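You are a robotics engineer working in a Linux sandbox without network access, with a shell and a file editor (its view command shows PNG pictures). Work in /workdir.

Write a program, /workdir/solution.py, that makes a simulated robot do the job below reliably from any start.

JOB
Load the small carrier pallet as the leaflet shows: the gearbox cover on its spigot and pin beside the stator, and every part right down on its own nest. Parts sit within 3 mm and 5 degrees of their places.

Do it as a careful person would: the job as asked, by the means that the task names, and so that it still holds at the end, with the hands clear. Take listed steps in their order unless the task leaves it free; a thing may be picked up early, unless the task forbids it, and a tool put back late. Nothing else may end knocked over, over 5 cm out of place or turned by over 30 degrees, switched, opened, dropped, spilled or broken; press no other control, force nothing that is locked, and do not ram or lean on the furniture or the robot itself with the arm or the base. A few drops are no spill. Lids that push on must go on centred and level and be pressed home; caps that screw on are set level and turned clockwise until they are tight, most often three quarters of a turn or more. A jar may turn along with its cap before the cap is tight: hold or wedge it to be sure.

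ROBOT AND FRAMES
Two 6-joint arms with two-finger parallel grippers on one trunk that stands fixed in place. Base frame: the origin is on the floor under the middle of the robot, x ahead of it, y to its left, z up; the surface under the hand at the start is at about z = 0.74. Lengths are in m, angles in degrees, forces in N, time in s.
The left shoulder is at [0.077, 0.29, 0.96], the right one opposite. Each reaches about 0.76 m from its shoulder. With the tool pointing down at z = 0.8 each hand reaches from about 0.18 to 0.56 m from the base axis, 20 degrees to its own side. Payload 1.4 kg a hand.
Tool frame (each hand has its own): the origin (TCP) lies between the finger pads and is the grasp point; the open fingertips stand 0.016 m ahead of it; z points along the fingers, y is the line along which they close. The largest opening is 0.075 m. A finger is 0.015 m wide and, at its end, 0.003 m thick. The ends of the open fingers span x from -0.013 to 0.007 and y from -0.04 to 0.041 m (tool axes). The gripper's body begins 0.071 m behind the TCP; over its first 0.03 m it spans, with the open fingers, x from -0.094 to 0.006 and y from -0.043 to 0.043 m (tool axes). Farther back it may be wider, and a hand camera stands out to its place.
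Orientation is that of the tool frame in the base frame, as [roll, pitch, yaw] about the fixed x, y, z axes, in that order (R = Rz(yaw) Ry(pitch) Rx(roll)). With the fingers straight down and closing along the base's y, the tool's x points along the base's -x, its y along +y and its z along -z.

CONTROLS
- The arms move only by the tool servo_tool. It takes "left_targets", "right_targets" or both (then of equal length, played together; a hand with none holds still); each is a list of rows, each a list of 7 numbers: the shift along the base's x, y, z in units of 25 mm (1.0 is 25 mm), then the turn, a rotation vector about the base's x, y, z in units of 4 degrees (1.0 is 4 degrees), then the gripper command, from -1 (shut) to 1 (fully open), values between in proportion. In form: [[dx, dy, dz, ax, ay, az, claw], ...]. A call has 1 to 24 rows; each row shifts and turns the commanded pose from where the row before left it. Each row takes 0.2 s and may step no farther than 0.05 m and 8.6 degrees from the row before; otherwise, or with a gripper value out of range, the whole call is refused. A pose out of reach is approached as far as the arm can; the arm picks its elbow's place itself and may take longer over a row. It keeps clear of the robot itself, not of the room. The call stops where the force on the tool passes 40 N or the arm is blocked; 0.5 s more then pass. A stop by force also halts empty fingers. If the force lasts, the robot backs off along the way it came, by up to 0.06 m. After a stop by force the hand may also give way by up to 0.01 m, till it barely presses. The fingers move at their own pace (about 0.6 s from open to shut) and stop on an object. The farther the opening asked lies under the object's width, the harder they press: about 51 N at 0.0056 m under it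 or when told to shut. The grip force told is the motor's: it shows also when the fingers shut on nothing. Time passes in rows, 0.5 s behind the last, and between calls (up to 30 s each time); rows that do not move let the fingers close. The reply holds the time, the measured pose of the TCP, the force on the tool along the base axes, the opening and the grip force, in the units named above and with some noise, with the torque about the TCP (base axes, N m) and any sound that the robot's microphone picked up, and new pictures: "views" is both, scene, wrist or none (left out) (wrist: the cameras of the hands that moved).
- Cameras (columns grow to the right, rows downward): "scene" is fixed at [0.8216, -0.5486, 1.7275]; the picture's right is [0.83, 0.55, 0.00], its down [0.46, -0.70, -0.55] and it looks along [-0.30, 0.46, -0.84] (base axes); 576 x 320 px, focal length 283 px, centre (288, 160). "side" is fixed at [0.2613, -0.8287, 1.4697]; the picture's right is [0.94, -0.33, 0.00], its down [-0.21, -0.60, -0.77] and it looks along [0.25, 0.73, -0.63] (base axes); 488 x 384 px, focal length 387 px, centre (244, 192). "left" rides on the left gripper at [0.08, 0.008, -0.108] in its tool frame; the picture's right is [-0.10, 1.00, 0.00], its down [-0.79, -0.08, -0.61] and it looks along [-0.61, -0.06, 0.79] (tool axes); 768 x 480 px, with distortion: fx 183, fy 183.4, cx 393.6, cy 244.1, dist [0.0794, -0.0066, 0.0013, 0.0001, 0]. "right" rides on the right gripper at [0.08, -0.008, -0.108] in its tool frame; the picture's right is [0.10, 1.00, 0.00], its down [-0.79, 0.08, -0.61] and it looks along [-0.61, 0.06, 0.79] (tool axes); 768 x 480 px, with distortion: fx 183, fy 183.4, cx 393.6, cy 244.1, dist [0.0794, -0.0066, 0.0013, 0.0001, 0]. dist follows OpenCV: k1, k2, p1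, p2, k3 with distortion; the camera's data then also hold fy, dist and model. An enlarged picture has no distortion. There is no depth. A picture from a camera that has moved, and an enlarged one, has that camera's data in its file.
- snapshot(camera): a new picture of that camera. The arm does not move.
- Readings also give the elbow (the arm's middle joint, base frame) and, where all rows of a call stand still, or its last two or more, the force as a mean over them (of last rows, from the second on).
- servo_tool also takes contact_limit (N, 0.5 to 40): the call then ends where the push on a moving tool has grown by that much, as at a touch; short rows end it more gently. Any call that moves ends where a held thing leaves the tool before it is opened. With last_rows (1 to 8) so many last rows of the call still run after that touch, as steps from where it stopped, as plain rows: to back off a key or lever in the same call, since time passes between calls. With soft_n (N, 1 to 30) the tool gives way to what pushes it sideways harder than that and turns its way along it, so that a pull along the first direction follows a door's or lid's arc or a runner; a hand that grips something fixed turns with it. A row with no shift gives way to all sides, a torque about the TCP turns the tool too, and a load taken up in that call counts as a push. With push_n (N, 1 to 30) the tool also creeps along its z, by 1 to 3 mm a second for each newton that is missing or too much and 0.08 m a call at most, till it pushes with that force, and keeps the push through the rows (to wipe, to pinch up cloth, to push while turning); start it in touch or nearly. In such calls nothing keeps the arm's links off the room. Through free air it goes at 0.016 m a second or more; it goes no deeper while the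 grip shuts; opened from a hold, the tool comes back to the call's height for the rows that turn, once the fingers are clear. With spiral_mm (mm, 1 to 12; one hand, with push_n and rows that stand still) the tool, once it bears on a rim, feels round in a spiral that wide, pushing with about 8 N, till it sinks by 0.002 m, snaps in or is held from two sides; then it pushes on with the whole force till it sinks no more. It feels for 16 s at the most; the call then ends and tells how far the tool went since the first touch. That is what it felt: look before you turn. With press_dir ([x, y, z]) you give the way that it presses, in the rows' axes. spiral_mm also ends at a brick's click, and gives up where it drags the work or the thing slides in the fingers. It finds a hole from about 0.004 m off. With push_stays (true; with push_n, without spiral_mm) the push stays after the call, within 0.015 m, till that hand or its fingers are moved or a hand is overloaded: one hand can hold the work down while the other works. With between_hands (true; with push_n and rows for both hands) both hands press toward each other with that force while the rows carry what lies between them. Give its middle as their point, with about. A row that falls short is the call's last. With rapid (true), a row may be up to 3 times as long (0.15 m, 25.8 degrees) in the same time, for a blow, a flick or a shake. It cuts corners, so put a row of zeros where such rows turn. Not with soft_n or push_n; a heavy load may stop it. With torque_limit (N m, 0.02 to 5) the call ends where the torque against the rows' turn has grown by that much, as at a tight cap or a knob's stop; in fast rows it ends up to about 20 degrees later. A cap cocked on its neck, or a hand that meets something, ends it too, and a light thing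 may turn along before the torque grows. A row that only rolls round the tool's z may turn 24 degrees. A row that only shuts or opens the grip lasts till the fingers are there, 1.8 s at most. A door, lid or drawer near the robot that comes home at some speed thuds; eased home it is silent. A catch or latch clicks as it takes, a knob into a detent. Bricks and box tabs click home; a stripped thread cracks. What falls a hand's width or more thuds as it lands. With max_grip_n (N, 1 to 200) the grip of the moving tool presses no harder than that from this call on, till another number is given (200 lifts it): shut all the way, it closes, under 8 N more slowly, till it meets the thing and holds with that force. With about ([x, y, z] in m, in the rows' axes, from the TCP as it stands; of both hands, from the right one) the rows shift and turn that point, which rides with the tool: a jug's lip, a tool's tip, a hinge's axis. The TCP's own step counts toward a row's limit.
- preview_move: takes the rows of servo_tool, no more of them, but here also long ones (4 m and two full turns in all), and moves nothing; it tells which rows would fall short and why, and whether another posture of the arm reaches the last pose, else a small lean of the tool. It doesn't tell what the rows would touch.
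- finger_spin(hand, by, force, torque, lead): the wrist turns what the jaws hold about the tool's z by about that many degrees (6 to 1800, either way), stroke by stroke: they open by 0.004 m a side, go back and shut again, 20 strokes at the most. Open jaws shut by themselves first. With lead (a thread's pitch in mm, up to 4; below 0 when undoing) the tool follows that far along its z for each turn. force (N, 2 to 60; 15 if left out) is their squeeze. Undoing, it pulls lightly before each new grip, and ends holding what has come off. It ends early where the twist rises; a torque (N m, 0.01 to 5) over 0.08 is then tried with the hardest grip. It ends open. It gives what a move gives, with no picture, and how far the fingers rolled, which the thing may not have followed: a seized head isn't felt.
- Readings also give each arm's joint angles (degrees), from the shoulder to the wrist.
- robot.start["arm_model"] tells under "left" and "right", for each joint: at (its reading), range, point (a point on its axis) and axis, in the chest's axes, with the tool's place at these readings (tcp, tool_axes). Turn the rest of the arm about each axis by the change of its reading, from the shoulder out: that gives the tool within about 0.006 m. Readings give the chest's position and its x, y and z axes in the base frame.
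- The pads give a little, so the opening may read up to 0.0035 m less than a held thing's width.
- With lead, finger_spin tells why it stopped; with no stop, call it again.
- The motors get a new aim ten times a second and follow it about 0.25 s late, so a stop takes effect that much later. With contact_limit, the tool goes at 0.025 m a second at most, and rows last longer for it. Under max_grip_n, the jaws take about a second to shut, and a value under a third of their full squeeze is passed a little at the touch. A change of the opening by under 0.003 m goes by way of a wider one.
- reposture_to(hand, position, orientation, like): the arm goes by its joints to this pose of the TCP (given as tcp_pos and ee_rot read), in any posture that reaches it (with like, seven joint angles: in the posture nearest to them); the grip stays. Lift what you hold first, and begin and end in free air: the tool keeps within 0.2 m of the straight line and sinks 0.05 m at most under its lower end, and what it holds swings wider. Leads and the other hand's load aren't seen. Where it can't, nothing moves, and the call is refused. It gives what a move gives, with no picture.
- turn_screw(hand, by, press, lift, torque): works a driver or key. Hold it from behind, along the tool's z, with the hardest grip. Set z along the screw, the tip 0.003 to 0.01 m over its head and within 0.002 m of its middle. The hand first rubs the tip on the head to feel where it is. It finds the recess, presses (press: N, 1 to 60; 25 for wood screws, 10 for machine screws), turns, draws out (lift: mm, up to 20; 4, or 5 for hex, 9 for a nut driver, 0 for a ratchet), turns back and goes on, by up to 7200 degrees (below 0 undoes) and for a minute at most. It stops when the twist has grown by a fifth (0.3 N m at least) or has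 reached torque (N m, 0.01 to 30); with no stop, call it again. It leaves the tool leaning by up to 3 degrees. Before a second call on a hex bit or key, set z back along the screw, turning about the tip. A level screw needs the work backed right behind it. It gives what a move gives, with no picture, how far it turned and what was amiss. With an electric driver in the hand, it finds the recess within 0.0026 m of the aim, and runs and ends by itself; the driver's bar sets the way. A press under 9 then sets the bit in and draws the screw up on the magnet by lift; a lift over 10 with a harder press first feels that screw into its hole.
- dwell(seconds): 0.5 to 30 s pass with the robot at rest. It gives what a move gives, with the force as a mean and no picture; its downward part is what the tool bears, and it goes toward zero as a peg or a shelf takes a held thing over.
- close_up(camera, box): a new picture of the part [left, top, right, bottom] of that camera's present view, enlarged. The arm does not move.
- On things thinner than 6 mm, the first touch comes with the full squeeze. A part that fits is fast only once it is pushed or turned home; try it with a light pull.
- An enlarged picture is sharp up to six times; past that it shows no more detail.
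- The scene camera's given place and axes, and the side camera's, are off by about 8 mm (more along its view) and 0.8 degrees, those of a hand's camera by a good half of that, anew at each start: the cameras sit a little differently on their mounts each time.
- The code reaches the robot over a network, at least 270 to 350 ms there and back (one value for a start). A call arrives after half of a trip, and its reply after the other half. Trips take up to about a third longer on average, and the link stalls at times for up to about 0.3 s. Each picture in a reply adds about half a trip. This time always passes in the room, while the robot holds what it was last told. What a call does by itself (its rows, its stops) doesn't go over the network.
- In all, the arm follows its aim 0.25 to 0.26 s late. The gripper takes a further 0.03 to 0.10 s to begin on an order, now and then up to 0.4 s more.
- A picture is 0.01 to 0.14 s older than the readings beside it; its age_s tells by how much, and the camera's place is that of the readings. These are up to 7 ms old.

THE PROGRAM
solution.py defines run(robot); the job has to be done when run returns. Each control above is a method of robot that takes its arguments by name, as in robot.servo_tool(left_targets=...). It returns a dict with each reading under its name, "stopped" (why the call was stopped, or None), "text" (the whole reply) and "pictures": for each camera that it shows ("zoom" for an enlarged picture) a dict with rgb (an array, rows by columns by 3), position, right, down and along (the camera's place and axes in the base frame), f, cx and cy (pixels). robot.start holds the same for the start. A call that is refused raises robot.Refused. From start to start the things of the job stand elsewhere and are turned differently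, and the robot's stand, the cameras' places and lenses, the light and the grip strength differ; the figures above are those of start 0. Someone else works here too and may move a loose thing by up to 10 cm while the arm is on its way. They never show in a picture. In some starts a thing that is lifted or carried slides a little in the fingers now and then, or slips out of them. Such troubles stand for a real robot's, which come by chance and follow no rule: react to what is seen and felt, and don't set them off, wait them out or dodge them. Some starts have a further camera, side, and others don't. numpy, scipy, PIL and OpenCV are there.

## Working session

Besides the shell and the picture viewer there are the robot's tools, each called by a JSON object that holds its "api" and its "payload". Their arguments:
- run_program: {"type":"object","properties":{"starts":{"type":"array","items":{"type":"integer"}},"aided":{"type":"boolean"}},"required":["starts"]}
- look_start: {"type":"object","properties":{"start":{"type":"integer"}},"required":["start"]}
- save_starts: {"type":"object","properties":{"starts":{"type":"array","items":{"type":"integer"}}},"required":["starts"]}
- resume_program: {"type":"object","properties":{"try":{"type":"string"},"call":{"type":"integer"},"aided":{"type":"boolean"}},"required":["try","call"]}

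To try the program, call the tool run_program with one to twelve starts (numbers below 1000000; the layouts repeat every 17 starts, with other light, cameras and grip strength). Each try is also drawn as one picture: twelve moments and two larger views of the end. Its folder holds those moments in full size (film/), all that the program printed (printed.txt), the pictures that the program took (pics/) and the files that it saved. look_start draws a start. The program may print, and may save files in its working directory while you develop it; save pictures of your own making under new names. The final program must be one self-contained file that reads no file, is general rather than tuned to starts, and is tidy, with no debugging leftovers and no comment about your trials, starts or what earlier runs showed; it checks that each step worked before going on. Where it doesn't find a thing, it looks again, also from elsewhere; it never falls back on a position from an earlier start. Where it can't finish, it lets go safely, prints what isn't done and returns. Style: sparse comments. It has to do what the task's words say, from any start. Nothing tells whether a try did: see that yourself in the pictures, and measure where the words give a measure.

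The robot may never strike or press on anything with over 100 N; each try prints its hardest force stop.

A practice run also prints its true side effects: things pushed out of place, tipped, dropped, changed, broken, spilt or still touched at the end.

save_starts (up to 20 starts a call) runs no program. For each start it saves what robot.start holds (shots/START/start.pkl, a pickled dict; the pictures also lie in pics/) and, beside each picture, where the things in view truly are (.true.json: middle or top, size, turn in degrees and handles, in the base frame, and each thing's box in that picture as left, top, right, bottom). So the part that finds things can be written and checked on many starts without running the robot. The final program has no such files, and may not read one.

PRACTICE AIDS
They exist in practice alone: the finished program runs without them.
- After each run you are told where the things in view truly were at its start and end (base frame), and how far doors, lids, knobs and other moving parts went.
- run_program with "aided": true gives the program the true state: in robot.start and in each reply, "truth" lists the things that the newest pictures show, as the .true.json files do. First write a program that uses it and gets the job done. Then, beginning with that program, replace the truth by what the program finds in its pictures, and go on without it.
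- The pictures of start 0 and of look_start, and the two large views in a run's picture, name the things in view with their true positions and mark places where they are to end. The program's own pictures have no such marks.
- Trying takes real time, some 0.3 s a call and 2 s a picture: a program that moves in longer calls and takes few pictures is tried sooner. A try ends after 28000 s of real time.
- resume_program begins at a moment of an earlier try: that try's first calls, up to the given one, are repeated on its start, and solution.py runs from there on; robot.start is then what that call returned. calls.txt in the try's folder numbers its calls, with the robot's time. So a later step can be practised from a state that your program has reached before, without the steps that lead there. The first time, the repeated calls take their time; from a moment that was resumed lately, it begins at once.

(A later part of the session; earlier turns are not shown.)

```bash
cd /workdir && wc -l src/*.py t/rec.py && cat src/a_geom.py src/e_arm.py
```

```text
  153 src/a_geom.py
   96 src/b_shape.py
  170 src/c_models.py
  178 src/d_view.py
  210 src/e_arm.py
   76 src/f_find.py
  143 src/g_plan.py
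  405 src/h_job.py
   42 t/rec.py
 1473 total
from collections import namedtuple
from contextlib import suppress

import cv2
import numpy as np
from scipy.spatial.transform import Rotation

MM = 0.001
DEG = np.pi / 180
TABLE = 0.74
UP = np.array([0.0, 0.0, 1.0])


# ---------------------------------------------------------------- geometry

def rot(vector):
    return cv2.Rodrigues(np.asarray(vector, float))[0]


def rotvec(R):
    return Rotation.from_matrix(R).as_rotvec()


def rx(a):
    return rot([a, 0, 0])


def ry(a):
    return rot([0, a, 0])


def rz(a):
    return rot([0, 0, a])


def pose(R=np.eye(3), p=(0, 0, 0)):
    T = np.eye(4)
    T[:3, :3], T[:3, 3] = R, p
    return T


def inv(T):
    return pose(T[:3, :3].T, -T[:3, :3].T @ T[:3, 3])


def apply(T, points):
    return np.asarray(points) @ T[:3, :3].T + T[:3, 3]


def shifted(T, shift):
    return pose(T[:3, :3], T[:3, 3] + shift)


def nudged(T, step):
    return pose(rot(step[3:6]) @ T[:3, :3], T[:3, 3] + step[:3])


def difference(A, B):
    """The step (shift, turn) that takes pose B to pose A."""
    return np.r_[A[:3, 3] - B[:3, 3], rotvec(A[:3, :3] @ B[:3, :3].T)]


def norm(v):
    return np.linalg.norm(v, axis=-1)


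def unit(v):
    return v / (norm(v)[..., None] + 1e-12)


def wrap(a, period=2 * np.pi):
    return (a + period / 2) % period - period / 2


def heading(a):
    return np.array([np.cos(a), np.sin(a), 0])


def bearing_of(v):
    return np.arctan2(v[1], v[0])


def yaw_of(T):
    return np.arctan2(T[1, 0] - T[0, 1], T[0, 0] + T[1, 1])


def tilt_of(T):
    return np.arccos(np.clip(T[2, 2], -1, 1))


# -------------------------------------------------------------- kinematics

SHOULDER_OUT, UPPER_ARM, FOREARM, ELBOW_BEND = 0.02, 0.264, np.hypot(0.245, 0.06), np.arctan2(0.06, 0.245)
WRIST, FLANGE_TO_TCP = 0.074, np.array([0.044, 0, 0.1663])
Q_MIN = np.array([-148, -88, 14, -88, -88, -118]) * DEG
Q_MAX = np.array([148, 118, 175, 88, 88, 118]) * DEG


def shoulder(side):
    return np.array([0.06, 0.3 if side == "left" else -0.3, 0.96])


def frames(side, q):
    """The six joint frames and the tool frame."""
    steps = [(rz(q[0]), shoulder(side)), (ry(q[1]), [SHOULDER_OUT, 0, 0]), (ry(q[2]), [0, 0, UPPER_ARM]),
             (ry(q[3]), [-0.06, 0, 0.245]), (rx(q[4]), [0, 0, WRIST]), (rz(q[5]), [0, 0, 0]),
             (np.eye(3), FLANGE_TO_TCP)]
    chain = [np.eye(4)]
    for step in steps:
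        chain.append(chain[-1] @ pose(*step))
    return chain[1:]


def forward(side, q):
    return frames(side, q)[-1]


def jacobian(side, q, point=(0, 0, 0)):
    chain = frames(side, q)
    axes = np.array([F[:3, k] for F, k in zip(chain, (2, 1, 1, 1, 0, 2))])
    levers = apply(chain[-1], point) - np.array([F[:3, 3] for F in chain[:6]])
    return np.vstack([np.cross(axes, levers).T, axes.T])


def weight_torques(side, q):
    """The torques that the links' weights put on the joints."""
    chain = frames(side, q)[:6]
    masses = np.array([0, 1.3, 1.0, 0.45, 0.37, 0.7])
    middles = np.array([apply(F, c) for F, c in zip(chain, np.c_[[0, 0, -0.05, 0, 0, 0], np.zeros(6), [0, 0.13, 0.12, 0.05, 0.03, 0.08]])])
    moments = np.array([masses[j:] @ (middles[j:] - chain[j][:3, 3]) for j in range(6)])
    axes = np.array([F[:3, k] for F, k in zip(chain, (2, 1, 1, 1, 0, 2))])
    return 9.81 * (moments[:, 0] * axes[:, 1] - moments[:, 1] * axes[:, 0])


def inverse(side, T):
    """Joint angles of one or many tool poses; out of reach, the elbow comes out under its limit."""
    x, y, z = np.moveaxis(T[..., :3, 3] - T[..., :3, :3] @ FLANGE_TO_TCP - shoulder(side), -1, 0)
    q0 = np.arctan2(y, x)
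    c, s = np.cos(q0)[..., None], np.sin(q0)[..., None]
    ahead, across = c * T[..., 0, :] + s * T[..., 1, :], c * T[..., 1, :] - s * T[..., 0, :]
    pitch = np.arctan2(ahead[..., 2], T[..., 2, 2]) % (2 * np.pi)
    q4, q5 = -np.arcsin(np.clip(across[..., 2], -1, 1)), np.arctan2(across[..., 0], across[..., 1])
    out, up = np.hypot(x, y) - SHOULDER_OUT - WRIST * np.sin(pitch), z - WRIST * np.cos(pitch)
    c = (out ** 2 + up ** 2 - UPPER_ARM ** 2 - FOREARM ** 2) / (2 * UPPER_ARM * FOREARM)
    bend = np.arccos(np.clip(c, -1, 1))
    q1 = np.arctan2(out, up) - np.arctan2(FOREARM * np.sin(bend), UPPER_ARM + FOREARM * np.cos(bend))
    q2 = bend + ELBOW_BEND
    return np.stack([q0, q1, q2 - np.maximum(c - 1, 0), pitch - q1 - q2, q4, q5], -1)


def tool_axes(yaw, tilt=0.0):
    """Fingers closing level, pointing down but for a tilt toward the yaw's heading."""
    return rz(yaw) @ ry(np.pi - tilt)


# --------------------------------------------------------------------- arms

WIDEST = 75 * MM
STIFFNESS = np.array([80, 80, 80, 10, 10, 10.0])
DRAG = np.array([0.6, 0.25, 0.65, 1.1, 1.1, 0.8]) * DEG
SAG = np.array([0, 0.25, 0.25, 0, 0, 0]) * DEG
PLAY = 0.18 * DEG
BODY = np.array([[x, y, z] for x in (-94, 6) for y in (-50, 50) for z in (-71, -101)]) * MM


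class Hitch(Exception):
    """A step did not go as planned."""


class Stuck(Hitch):
    """Trying the same step again would not help."""


class Arm:
    """One arm, with a running estimate of how its true pose differs from its readings."""

    def __init__(self, robot, side, both):
        self.robot, self.side, self.both = robot, side, both
        self.lens, self.q = robot.start["pictures"][side], np.zeros(6)
        self.read(robot.start)
        self.aim, self.opening, self.load = self.motors, WIDEST, None
        self.given_mount = inv(forward(side, self.motors)) @ camera_pose(self.lens)
        # Joint offsets, flex per torque, the shoulder's pose, the camera's mount.
        self.x = np.r_[np.zeros(6), np.array([0.15, -0.3, 0.7, 1.1]) * DEG, np.zeros(12)]
        self.P = np.diag(np.r_[np.array([2, 3, 3, 3, 2, 2, 0.2, 0.3, 0.8, 0.8]) * DEG, np.array([15, 15, 6]) * MM,
                               np.array([0.7, 1, 1.5]) * DEG, np.full(3, 4 * MM), np.full(3, 0.4 * DEG)] ** 2)
        self.kicks = np.tile(np.array([-0.1, 0.7, 0.3, 0.4, 0.5, 0.6]) * DEG, (2, 1))

    def read(self, reply):
        R = Rotation.from_euler("xyz", reply[self.side + "_ee_rot"], degrees=True).as_matrix()
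        j, sign = np.radians(reply[self.side + "_joint angles"]), -1 if self.side == "left" else 1
        q = np.array([sign * j[0], j[1], j[3], j[4], sign * (j[5] - np.pi / 2), sign * j[6]])
        weights = np.repeat([5.0, 1.0], 3)
        J = jacobian(self.side, q) * weights[:, None]
        miss = weights * difference(pose(R, reply[self.side + "_tcp_pos"]), forward(self.side, q))
        self.follow(q + np.linalg.solve(J.T @ J + np.eye(6), J.T @ miss))
        self.width = reply[self.side + "_width"]

    def follow(self, motors):
        """The first joint has play, so its link trails the motor."""
        self.motors, self.q = motors, np.r_[np.clip(self.q[0], motors[0] - PLAY, motors[0] + PLAY), motors[1:]]

    # The model of the true pose.

    def torques(self, q):
        """What the load, a force at a point of the tool, puts on the joints."""
        return self.load[0] @ jacobian(self.side, q, self.load[1])[:3] if self.load else np.zeros(6)

    def bends(self, q, x):
        return x[:6] + np.r_[0, x[6:10], 0] * (weight_torques(self.side, q) + self.torques(q))

    def base(self, x):
        return nudged(pose(p=shoulder(self.side)), x[10:16]) @ pose(p=-shoulder(self.side))

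    def tool(self, q=None, x=None):
        q, x = self.q if q is None else q, self.x if x is None else x
        return self.base(x) @ forward(self.side, q + self.bends(q, x))

    def mount(self, x=None):
        return nudged(self.given_mount, (self.x if x is None else x)[16:])

    def camera(self, q=None, x=None):
        return self.tool(q, x) @ self.mount(x)

    def solve(self, T):
        true = inverse(self.side, inv(self.base(self.x)) @ T)
        return true - self.bends(true - self.bends(true, self.x), self.x)

    def posture(self, T):
        return np.clip(self.solve(T), Q_MIN + 2 * DEG, Q_MAX - 2 * DEG)

    def learn(self, view, shape, T, cov, camera=None, least=0.35):
        """Finds a shape whose pose is T within cov, and corrects the model by where it shows."""
        camera = camera or (lambda x: self.camera(view.q, x))

        def slopes(x):
            now = camera(x)
            return np.array([difference(now @ inv(camera(x + e)) @ T, T) for e in np.eye(len(x)) * 1e-5]).T / 1e-5

        view.T = camera(self.x)
        J = slopes(self.x)
        cov = cov + carried(spread(0.4, 0.1), T[:3, 3] - view.T[:3, 3])
        fit = view.search(shape, T, J @ self.P @ J.T + cov)
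        if fit.match < least or fit.count < 0.07 * len(shape.points):
            return Fit(T, cov, 0, fit.count)
        fit = view.refine(shape, fit.T, spread(30, 20), reach=2.5)
        seen, x = inv(view.T) @ fit.T, self.x
        for _ in range(3):
            J = slopes(x)
            gain = self.P @ J.T @ np.linalg.inv(J @ self.P @ J.T + cov + 4 * fit.cov)
            x = self.x + gain @ (difference(camera(x) @ seen, T) + J @ (x - self.x))
        self.x, self.P = x, self.P - gain @ J @ self.P
        self.P = (self.P + self.P.T) / 2
        view.T = camera(x)
        return Fit(view.T @ seen, fit.cov, fit.match, fit.count)

    def learn_fingers(self):
        self.grip(WIDEST)
        shape = fingers_shape(self.width)
        view = self.look(apply(self.tool(), shape.points[shape.points[:, 2] > -0.03]), 0.012, masked=False)
        return self.learn(view, shape, np.eye(4), spread(0.3, 0.2), self.mount)

    def look(self, points=None, margin=0.01, masked=True):
        """An enlarged picture from the hand's camera, of these points or else of all before the fingers."""
        centre = np.array([self.lens["cx"], self.lens["cy"]])
        low, high = centre + [-225, -230], centre + [225, 55]
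        if points is not None:
            around = np.asarray(points)[:, None] + np.vstack([np.eye(3), -np.eye(3)]) * margin
            uv = pixels(self.lens, self.camera(), around.reshape(-1, 3))
            low = np.clip(uv.min(0), centre + [-300, -240], centre + [170, 60])
            high = np.clip(uv.max(0), np.maximum(low + [70, 45], centre + [-170, -170]), centre + [300, 130])
        picture = self.robot.close_up(camera=self.side, box=[int(v) for v in (*low, *high)])["pictures"]["zoom"]
        miss = difference(camera_pose(picture) @ inv(self.given_mount), forward(self.side, self.motors))
        J = jacobian(self.side, self.q)
        self.follow(self.motors + np.linalg.solve(J.T @ J + 1e-4 * np.eye(6), J.T @ miss))
        view = View(picture, self.camera())
        view.q, view.picture = self.q, picture
        if masked:
            finger = np.vstack([FINGER, [[-8, 3.5, 15], [-75, 0, -62], [-75, 22, -62], [8, 24, -66], [8, 0, -66]]]) * MM
            for corners in BODY, *[(finger + [0, self.width / 2, 0]) * [1, side, 1] for side in (-1, 1)]:
                view.cover(apply(self.tool(), corners), 1.2 * MM)
        return view

    # Moving.

    def resting(self, q):
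        """The aim at which the joints' springs just carry a posture."""
        return q - SAG - self.torques(q) / STIFFNESS

    def drag(self, q):
        """How far friction keeps the joints behind their aims."""
        return DRAG + np.array([0, 0.135, 0.135, 0.25, 0.25, 0]) * DEG * abs(weight_torques(self.side, q) + self.torques(q))

    def play(self, aims):
        """Sends joint aims as rows; tells whether they all ran."""
        claw = min(2 * self.opening / WIDEST - 1, 1)
        for first in range(0, len(aims), 24):
            batch = np.clip(aims[first:first + 24], Q_MIN, Q_MAX)
            poses = [forward(self.side, q) for q in [self.aim, *batch]]
            rows = [[*(difference(b, a) / np.repeat([0.025, 4 * DEG], 3)), claw] for a, b in zip(poses, poses[1:])]
            reply = self.robot.servo_tool(**{self.side + "_targets": np.array(rows).tolist()}, rapid=True)
            self.aim = batch[-1]
            self.read(reply)
            stopped = reply["stopped"] or "out of reach" in reply["text"]
            if stopped:
                print("STOP", reply["stopped"], reply["text"][:150].split("clock")[0], self.q / DEG)  # DEV
                for arm in self.both:
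                    arm.read(reply)
                    arm.aim = arm.motors
            if self.load and not self.opening and self.width < 2 * MM:
                raise Hitch("it slipped out of the fingers")
            if stopped:
                return False
        return True

    def glide(self, corners, pace):
        """Moves through joint postures, aiming past them by what friction and the load take."""
        path = [self.q]
        for q in corners:
            step = difference(forward(self.side, q), forward(self.side, path[-1]))
            n = int(max(norm(step[:3]), 0.25 * norm(step[3:]), 0.3 * abs(q - path[-1]).max()) / pace) + 1
            path += list(np.linspace(path[-1], q, n + 1)[1:])
        path = np.array(path[:-1] + [0.3 * path[-2] + 0.7 * path[-1], path[-1]])
        way = np.diff(path, axis=0)
        way = np.clip(way / (0.05 * abs(way).max(1, keepdims=True) + 1e-9), -1, [1, 0.65, 0.75, 1, 1, 1])
        self.P[range(6), range(6)] += (0.07 * DEG) ** 2
        return self.play([self.resting(q) + self.drag(q) * lead for q, lead in zip(path[1:], way)])

    def slide(self, T, pace=0.008):
        """Moves the tool in a straight line."""
        start = self.tool()
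        step = difference(T, start)
        shares = np.linspace(0, 1, int(norm(step[:3]) / 0.025) + 2)[1:]
        return self.glide([self.posture(nudged(start, step * share)) for share in shares], pace)

    def settle(self, T, point=(0, 0, 0), within=(0.7, 0.7, 1.5, 1, 1, 1), tries=12):
        """Taps the joints until a point of the tool is within so many mm and degrees of where T has it."""
        scale = np.array(within) * np.repeat([MM, DEG], 3)
        ease = np.array([0.2, 0.4, 0.25, 0.6, 0.6, 0.8]) * DEG * 4
        gain = np.array([0.15, 0.45, 0.45, 0.45, 0.45, 0.45]) * DEG
        for n in range(tries + 1):
            miss = difference(T @ pose(p=point), self.tool() @ pose(p=point)) / scale
            if abs(miss).max() < 1 or n == tries:
                if n > 7: print("  settle", n, miss * within)  # DEV
                return abs(miss).max()
            J = jacobian(self.side, self.q, point) / scale[:, None]
            step = np.linalg.solve(J.T @ J + np.diag(ease ** -2), J.T @ miss)
            step *= norm((J * step).T) > 0.35
            before, sign, which = self.q, np.sign(step), ((step > 0) * 1, range(6))
            rest = self.resting(before + step)
            edge = rest + sign * (self.drag(before) + self.kicks[which])
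            tap, rest = edge + np.clip(1.5 * step, -1.5 * DEG, 1.5 * DEG), rest + 0.3 * (self.kicks[1] - self.kicks[0])
            tap[0] = rest[0] = edge[0]
            self.play([tap, rest])
            print("      tap", step / DEG, (self.q - before) / DEG, self.kicks[which] / DEG)  # DEV
            short = abs(step) - (self.q - before) * sign
            self.kicks[which] += abs(sign) * np.clip(short / (abs(step) + 0.1 * DEG), -1.5, 1) * gain
            self.kicks = np.clip(self.kicks, -2.5 * gain, 7 * gain)

    def grip(self, opening):
        if opening != self.opening:
            self.opening = opening
            self.play([self.aim] * 3)
```

```bash
cd /workdir && cat src/h_job.py
```

```text
# ------------------------------------------------------------------ the job

UPRIGHT, LYING, LEANING = (0,), (90, 104), (18,)


class Job:
    def __init__(self, robot):
        self.robot = robot
        self.arms = []
        self.arms += [Arm(robot, side, self.arms) for side in ("left", "right")]
        self.parts = kit()
        self.pallet, self.leaflet = Thing("pallet", pallet_shape()), Thing("leaflet", leaflet_shape())
        self.rack = Thing("rack", rack_shape(), period=180)
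        self.arm = self.held = self.hold = None

    def scenery(self, *without):
        things = [self.pallet, self.leaflet, self.rack, *self.parts]
        return [(t.shape, t.T) for t in things if t.T is not None and t not in (self.held, *without)]

    def seated(self, part):
        if part.T is None:
            return False
        miss = difference(part.T, self.pallet.T @ part.nest)
        turned = part.period and abs(miss[5]) > 3.5 * DEG
        return norm(miss[:2]) < 3 * MM and miss[2] < 3 * MM and tilt_of(part.T) < 2.5 * DEG and not turned

    # Getting about.

    def park(self):
        self.travel(np.array([55 if self.arm.side == "left" else -55, -5, 90, 80, 0, 0]) * DEG)

    def use(self, arm):
        if self.arm not in (arm, None):
            self.park()
        self.arm = arm

    def route(self, goal):
        """The lowest way to a posture that keeps clear of everything."""
        def via(q, height, inward):
            T = arm.tool(q)
            return arm.posture(shifted(T, UP * max(TABLE + height - T[2, 3], 0) - heading(q[0]) * inward))

        arm, ways = self.arm, []
        spheres = np.vstack([hand_spheres(arm.width), hand_spheres(arm.opening or arm.width)])
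        if self.held:
            skin = self.held.shape.skin()
            spheres = np.vstack([spheres, np.c_[apply(self.hold, skin[:, :3]), skin[:, 3] + MM]])
        base, bends = arm.base(arm.x), arm.bends(goal, arm.x)
        for height in 0, 0.1, 0.13, 0.16, 0.2, 0.26:
            first, last = via(arm.q, height, 0), via(goal, height, 0)
            for inward in 0, 0.06, 0.14:
                corners = [first, via(first, 0, inward), via(last, 0, inward), last] if inward else [first, last]
                corners = np.array([arm.q, *corners, goal])
                corners = corners[np.r_[True, norm(np.diff(corners, axis=0))[1:] > 0.01, True]]
                path = np.vstack([np.linspace(a, b, int(abs(b - a).max() / 0.04) + 2)[1:] for a, b in zip(corners, corners[1:])])
                gaps = clearance(np.array([base @ forward(arm.side, q + bends) for q in path]), spheres, self.scenery())
                ways.append(((np.maximum(0.03 - gaps, 0) ** 3).sum() / 0.01 ** 3 + 20 * (height + inward), gaps.min(), corners[1:]))
        _, gap, corners = min(ways, key=lambda way: way[0])
        if gap < 0.01: print("  travel gap %.0f" % (gap / MM), len(corners))  # DEV
        return corners

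    def travel(self, goal):
        for pace in (0.02 if self.held else 0.03), 0.015, 0.01:
            if self.arm.glide(self.route(goal), pace):
                return
        raise Hitch("the arm's way is blocked")

    def rise(self, height):
        T = shifted(self.arm.tool(), UP * height)
        self.arm.slide(T, 0.006)
        if T[2, 3] - self.arm.tool()[2, 3] > 0.008:
            self.arm.settle(T, PINCH, (5, 5, 6, 2, 2, 2), tries=5)

    def overlook(self, point, arm=None, distance=0.36, swing=0, slant=10):
        """Aims a camera at a point, from as near the given slant as the reach allows."""
        arm = arm or min(self.arms, key=lambda a: norm(point - shoulder(a.side)) - 0.05 * (a is self.arm))
        self.use(arm)
        outward = bearing_of(point - shoulder(arm.side))
        yaw = outward + swing * DEG
        for angle in np.array(sorted(range(-25, 65, 5), key=lambda a: abs(a - slant))) * DEG:
            eye, R = point + distance * (UP * np.cos(angle) - heading(yaw) * np.sin(angle)), tool_axes(yaw, angle - 8 * DEG)
            T = pose(R, eye - R @ arm.given_mount[:3, 3])
            q = arm.solve(T)
            if (q > Q_MIN + np.array([8, 8, 25, 8, 8, 8]) * DEG).all() and (q < Q_MAX - 4 * DEG).all() and T[2, 3] > TABLE + 0.13:
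                arm.opening = 4 * MM
                return self.travel(q)
        self.overlook(point + 0.3 * (shoulder(arm.side) + 0.45 * heading(outward) - point) * [1, 1, 0], arm)

    # Finding things.

    def look(self, points=None, margin=0.015):
        view = self.arm.look(points, margin)
        view.others = self.scenery(self.leaflet)
        if self.held:
            view.others.append((self.held.shape, self.arm.tool() @ self.hold))
        view.names = [(t.name, T) for t in [self.pallet, self.rack, *self.parts] for s, T in view.others if s is t.shape]  # DEV
        return view

    def calibrate(self):
        view = self.look(apply(self.pallet.T, self.pallet.shape.points[::20]), 0.02)
        fit = self.arm.learn(view, self.pallet.shape, self.pallet.T, spread(0.01, 0.01))
        show("pallet", view, self.pallet, fit, self.pallet.T)  # DEV
        return view

    def find_pallet(self):
        """Finds the pallet and learns each arm's errors from how it shows in several postures."""
        pallet = self.pallet
        pictures = [(p, camera_pose(p)) for p in self.robot.start["pictures"].values()]
        for arm in self.arms:
            for swing in 0, 20, -20, 40, -40:
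                rough = rails_pose(pictures) if pallet.T is None else pallet.T
                self.overlook(rough[:3, 3], arm, 0.4, swing)
                view = arm.look(apply(rough, pallet.shape.points[::20]), 0.05)
                pictures.append((view.picture, view.T))
                doubt = spread((20, 20, 0.01), (0.01, 0.01, 4)) if pallet.T is None else spread(0.01, 0.01)
                fit = arm.learn(view, pallet.shape, rough, doubt, least=0.45)
                show("pallet", view, pallet, fit, rough)  # DEV
                if fit.match:
                    break
            else:
                raise Hitch("the pallet was not found")
            if pallet.T is None:
                pallet.T = levelled(fit.T)
                self.leaflet.T = pallet.T @ pose(p=[0.187, 0, 0])
                arm.learn(view, pallet.shape, pallet.T, spread(0.01, 0.01))
            for distance, swing, slant in (0.45, 35, 50), (0.27, 0, 30), (0.45, -35, 50):
                self.overlook(pallet.T[:3, 3], arm, distance, swing, slant)
                self.calibrate()
        view = self.look()
        fit = view.search(self.leaflet.shape, self.leaflet.T, spread((10, 40, 0.5), (0.2, 0.2, 3)))
        show("leaflet", view, self.leaflet, fit, self.leaflet.T)  # DEV
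        if fit.match > 0.6:
            self.leaflet.T = fit.T

    def seek(self, view, thing, places, tilts, ease=0.0):
        """Looks for a thing in a wide picture and makes sure of it in a close one."""
        view.others = self.scenery()
        fit = detect(view, thing, places, tilts)
        if fit.match > 0.42 - ease:
            close = self.look(apply(fit.T, thing.shape.points[::5]), 0.02)
            fine = close.search(thing.shape, fit.T, spread(5, 4 if any(tilts) else (1.5, 1.5, 3)))
            show("seek %.2f" % fit.match, close, thing, fine, fit.T)  # DEV
            if fine.match > (0.44 if thing.period or thing.red else 0.6) - ease and looks_right(close, thing, fine.T):
                thing.T = fine.T
                if tilt_of(fine.T) < 4 * DEG and fine.T[2, 3] < TABLE + 0.006:
                    ray = fine.T[:3, 3] - close.T[:3, 3]
                    thing.T = levelled(shifted(fine.T, ray * (TABLE - fine.T[2, 3]) / ray[2]))

    def survey(self, things):
        """Searches the whole table, and again from other sides while something is missing."""
        places = apply(self.pallet.T, grid(-0.42, 0.36, -0.66, 0.66, 0.0018))
        spots = [(0.1, -0.4), (-0.18, -0.42), (-0.24, -0.1), (-0.18, 0.38), (0.1, 0.38)]
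        for swing, ease in (0, 0), (20, 0), (-25, 0.08):
            for spot in spots:
                missing = sorted((t for t in things if t.T is None), key=lambda t: -t.core - (t is self.rack))
                if not missing or swing and missing == [self.rack]:
                    return
                self.overlook(apply(self.pallet.T, [*spot, 0]), swing=swing)
                self.calibrate()
                view = self.look()
                self.robot.extra("survey", view)  # DEV
                for tilts in (UPRIGHT, LYING) if swing else (UPRIGHT,):
                    for thing in missing:
                        if thing.T is None and (tilts is UPRIGHT or thing.height > 2 * thing.core):
                            self.seek(view, thing, places, tilts, ease)

    def recover(self, part):
        """Looks for a part round where it was lost, on the table or the pallet, and then everywhere."""
        if part.lost_at is not None:
            x, y, _ = apply(inv(self.pallet.T), part.lost_at)
            places = grid(x - 0.15, x + 0.15, y - 0.15, y + 0.15, 0.0018)
            places[..., 2] = (abs(places[..., :2]) < PLATE_HALF * MM).all(-1) * max(part.nest[2, 3], PLATE * MM)
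            places = apply(self.pallet.T, places)
            for swing, ease in (0, 0), (30, 0.04), (-30, 0.08):
                self.overlook(apply(self.pallet.T, [x, y, 0]), distance=0.33, swing=swing)
                self.calibrate()
                view = self.look(places[::20, ::20].reshape(-1, 3), 0.05)
                self.robot.extra("survey", view)  # DEV
                for tilts in UPRIGHT, LYING if part.height > 2 * part.core else LEANING:
                    self.seek(view, part, places, tilts, ease)
                    if part.T is not None:
                        return
        self.survey([part])
        if part.T is None:
            raise Stuck("it was not found")

    def sight(self, part):
        """Measures a part again where it was last seen; tells by how much that moved it."""
        view = self.look(apply(part.T, part.shape.points[::5]))
        fit = view.search(part.shape, part.T, spread(4.5, (2, 2, 3)))
        show("sight", view, part, fit, part.T)  # DEV
        before = part.T[:3, 3]
        if fit.match < (0.33 if part.period else 0.42):
            part.T, part.lost_at = None, before
            raise Hitch("it is not where it was")
        part.T = levelled(fit.T, fit.T[2, 3]) if tilt_of(fit.T) < 2 * DEG else fit.T
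        return norm(fit.T[:3, 3] - before)

    def inspect(self):
        """Measures how the held part lies in the fingers."""
        arm, part = self.arm, self.held
        view = self.look(apply(arm.tool() @ self.hold, part.shape.points[::5]), 0.012)
        tool, fits = arm.tool(), []
        for swing in 0, 8, -8, 16, -16, 25, -25, 35, -35:
            T = tool @ pose(ry(swing * DEG), PINCH) @ pose(p=-PINCH) @ self.hold
            fits.append(view.search(part.shape, T, carried(spread(3, 3), T[:3, 3] - apply(tool, PINCH))))
            if fits[-1].match > (0.42 if part.period else 0.52):
                break
        fit = max(fits, key=lambda f: f.match)
        show("held w%.1f" % (arm.width / MM), view, part, fit, tool @ self.hold)  # DEV
        if fit.match < 0.33:
            raise Hitch("it does not show in the fingers")
        self.hold = inv(tool) @ fit.T

    # Moving parts.

    def pick(self, part, move):
        arm, top = move.arm, apply(part.T, part.shape.points)[:, 2].max()
        self.use(arm)
        arm.opening = opening_for(move.grip)
        clear = top - apply(part.T @ move.grasp, PINCH)[2] + 0.02
        self.travel(arm.posture(shifted(part.T @ move.grasp, UP * (clear + 0.03))))
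        self.sight(part)
        arm.slide(shifted(part.T @ move.grasp, UP * clear))
        for _ in range(3):
            arm.settle(shifted(part.T @ move.grasp, UP * clear), PINCH, (2, 2, 5, 1.5, 1.5, 1.5))
            if self.sight(part) < 3 * MM:
                break
        T = part.T @ move.grasp
        arm.slide(T, 0.005)
        print("  slid", difference(T, arm.tool()) / _U)  # DEV
        if arm.settle(T, PINCH, (1.2, 1.2, 1.2, 1, 1, 1)) > 4:
            raise Hitch("the fingers do not get round it")
        arm.grip(0)
        print("  shut", difference(T, arm.tool()) / _U, round(arm.width / MM, 1))  # DEV
        if abs(arm.width + MM - move.grip[2]) > 5 * MM:
            arm.grip(opening_for(move.grip))
            raise Hitch("the fingers did not close on it")
        self.held, self.hold = part, inv(arm.tool()) @ part.T
        arm.load = (-UP * part.weight, apply(self.hold, part.middle))
        self.rise(0.03)
        self.inspect()

    def lower(self, target, start):
        """Steps the held part down from a height over its target; tells how high it has stayed."""
        arm, kicks = self.arm, self.arm.kicks.copy()
        for height in np.arange(start, -0.005, -0.003):
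            arm.settle(shifted(target, UP * height) @ inv(self.hold), self.hold[:3, 3], (0.8, 0.8, 1, 1, 1, 1), tries=2)
            left = (arm.tool() @ self.hold)[2, 3] - target[2, 3]
            print("   down %.0f" % (height / MM), difference(arm.tool() @ self.hold, target) / _U)  # DEV
            if left < 0 or left > height + 0.008:
                break
        arm.kicks = kicks
        return left

    def put(self, target, entry):
        """Sets the held part down, over a spigot or into a cup of this depth."""
        arm, part = self.arm, self.held

        def over(height):
            return shifted(target, UP * (entry + height)) @ inv(self.hold)

        self.travel(arm.posture(over(0.03)))
        self.inspect()
        self.calibrate()
        place = target[:3, 3]
        for shift in (0, 0), (0, 0), (-1.5, 0), (1.5, 0), (0, 1.5), (0, -1.5):
            spin = yaw_of(target if part.period else arm.tool() @ self.hold)
            target = pose(rz(spin), place + rz(arm.q[0]) @ [*shift, 0] * MM)
            arm.slide(over(0.008), 0.005)
            arm.settle(over(0.006), self.hold[:3, 3], (1.5, 1.5, 3, 1, 1, 1))
            self.inspect()
            self.calibrate()
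            if arm.settle(over(0.004), self.hold[:3, 3], (0.5, 0.5, 2, 0.7, 0.7, 0.4 if part.period else 2)) > 4:
                continue
            if self.lower(target, entry) < max(entry - 0.006, 0.004):
                return
        raise Hitch("it does not go down")

    def release(self, opening):
        arm, part = self.arm, self.held
        part.T, self.held, arm.load = arm.tool() @ self.hold, None, None
        arm.play([arm.resting(arm.motors)])
        arm.grip(opening)
        self.rise(apply(part.T, part.shape.points)[:, 2].max() - apply(arm.tool(), PINCH)[2] + 0.04)

    def draw_in(self, part):
        """Hooks a part that stands too far out by its bore and pulls it nearer."""
        arm = min(self.arms, key=lambda a: norm(part.T[:3, 3] - shoulder(a.side)))
        outward, others = bearing_of(part.T[:3, 3] - shoulder(arm.side)), self.scenery(part)
        pulls = [-0.05 * heading(outward + a * DEG) for a in (0, 20, -20)]
        gaps = clearance(np.array([shifted(part.T, pull) for pull in pulls]), part.shape.skin(), others, floor=0)
        pull = pulls[np.minimum(gaps, 0.02).argmax()]
        roll = max((np.pi / 2, -np.pi / 2), key=lambda r: clearance(
            np.array([hook_pose(part, shifted(part.T, pull * k), arm, r) for k in (0, 1, 1.4)]), hand_spheres(0), others).min())
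        self.use(arm)
        arm.opening = MM
        self.travel(arm.posture(shifted(hook_pose(part, part.T, arm, roll), UP * 0.06)))
        self.sight(part)
        T = hook_pose(part, part.T, arm, roll)
        arm.slide(T, 0.005)
        arm.settle(T, PINCH, (2, 2, 2, 2, 2, 2), tries=6)
        print("  hooked", difference(T, arm.tool()) / _U, arm.q // DEG, round(180 - tilt_of(T) / DEG))  # DEV
        arm.load = (part.weight * (0.3 * UP - 0.7 * unit(pull)), PINCH)
        T = hook_pose(part, shifted(part.T, pull), arm, roll)
        arm.slide(T, 0.003)
        print("  pulled", difference(T, arm.tool()) / _U, (arm.aim - arm.q) / DEG)  # DEV
        arm.load = None
        self.rise(0.06)
        part.T, part.lost_at = None, part.T[:3, 3] + pull

    def blocker(self, part):
        """A loose part that rests on this one or hangs over it."""
        lifted = np.array([shifted(part.T, UP * height) for height in np.arange(0.015, 0.031, 0.003)])
        for other in self.parts:
            if other is not part and other.T is not None and not self.seated(other):
                if clearance(np.linalg.inv(lifted) @ other.T, other.shape.skin(), [(part.shape, np.eye(4))], floor=-1).min() < -2 * MM:
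                    return other

    def advance(self, part, aside=False):
        """Makes one move with a part, or with what is in its way."""
        other = None if aside else self.blocker(part)
        if other:
            part, aside = other, other.step > part.step
        reach = min(norm((part.T[:3, 3] - shoulder(arm.side))[:2]) for arm in self.arms)
        if part.bore and reach > FARTHEST:
            return self.draw_in(part)
        move = plan_move(part, self.arms, self.pallet.T, self.scenery(part), aside)
        if not move.arm:
            if part.bore and reach > FARTHEST - 0.06:
                return self.draw_in(part)
            raise Stuck("no grasp reaches it")
        self.pick(part, move)
        on_nest = move.target[2, 3] > TABLE + 0.005
        self.put(move.target, part.entry * on_nest)
        self.release(opening_for(move.grip))
        if on_nest:
            self.calibrate()
        self.sight(part)

    def back_off(self):
        """After a hitch: sets down what is still held where it came from, and lifts the hand clear."""
        arm, part = self.arm, self.held
        if part:
            with suppress(Hitch):
                if arm.width > 2 * MM:
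                    self.travel(arm.posture(shifted(part.T, UP * 0.025) @ inv(self.hold)))
                    self.lower(part.T, 0.018)
            self.held = arm.load = None
            part.T, part.lost_at = None, arm.tool()[:3, 3]
            arm.grip(min(arm.width + 0.018, WIDEST))
        arm.load = None
        self.rise(max(TABLE + 0.12 - arm.tool()[2, 3], 0.01))

    def load(self, part):
        for _ in range(10):
            try:
                if part.T is None:
                    self.recover(part)
                if self.seated(part):
                    return
                self.advance(part)
            except Hitch as hitch:
                print(f"{part.name}: {hitch}")
                self.back_off()
                if isinstance(hitch, Stuck):
                    return

    def check(self):
        """Measures every loaded part once more."""
        self.overlook(self.pallet.T[:3, 3], distance=0.3, slant=30)
        view = self.calibrate()
        for part in filter(self.seated, self.parts):
            fit = view.refine(part.shape, part.T, spread(0.7, 0.7), reach=4)
            show("check", view, part, fit, part.T)  # DEV
            if fit.match < 0.4 or norm(difference(fit.T, part.T)[:3]) > 2.5 * MM:
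                part.T, part.lost_at = None, part.T[:3, 3]

    def work(self):
        for arm in self.arms:
            self.arm = arm
            self.park()
            arm.learn_fingers()
        self.find_pallet()
        self.survey([self.rack, *self.parts])
        for _ in range(3):
            for part in self.parts:
                self.load(part)
            self.check()
            if all(map(self.seated, self.parts)):
                return


def run(robot):
    job = Job(robot)
    try:
        job.work()
        job.park()
    except (Hitch, robot.Refused) as hitch:
        print(f"Stopped: {hitch}")
        job.back_off()
    left = [part.name for part in job.parts if not job.seated(part)]
    print("Not on its nest: " + ", ".join(left) if left else "The pallet is loaded.")
```

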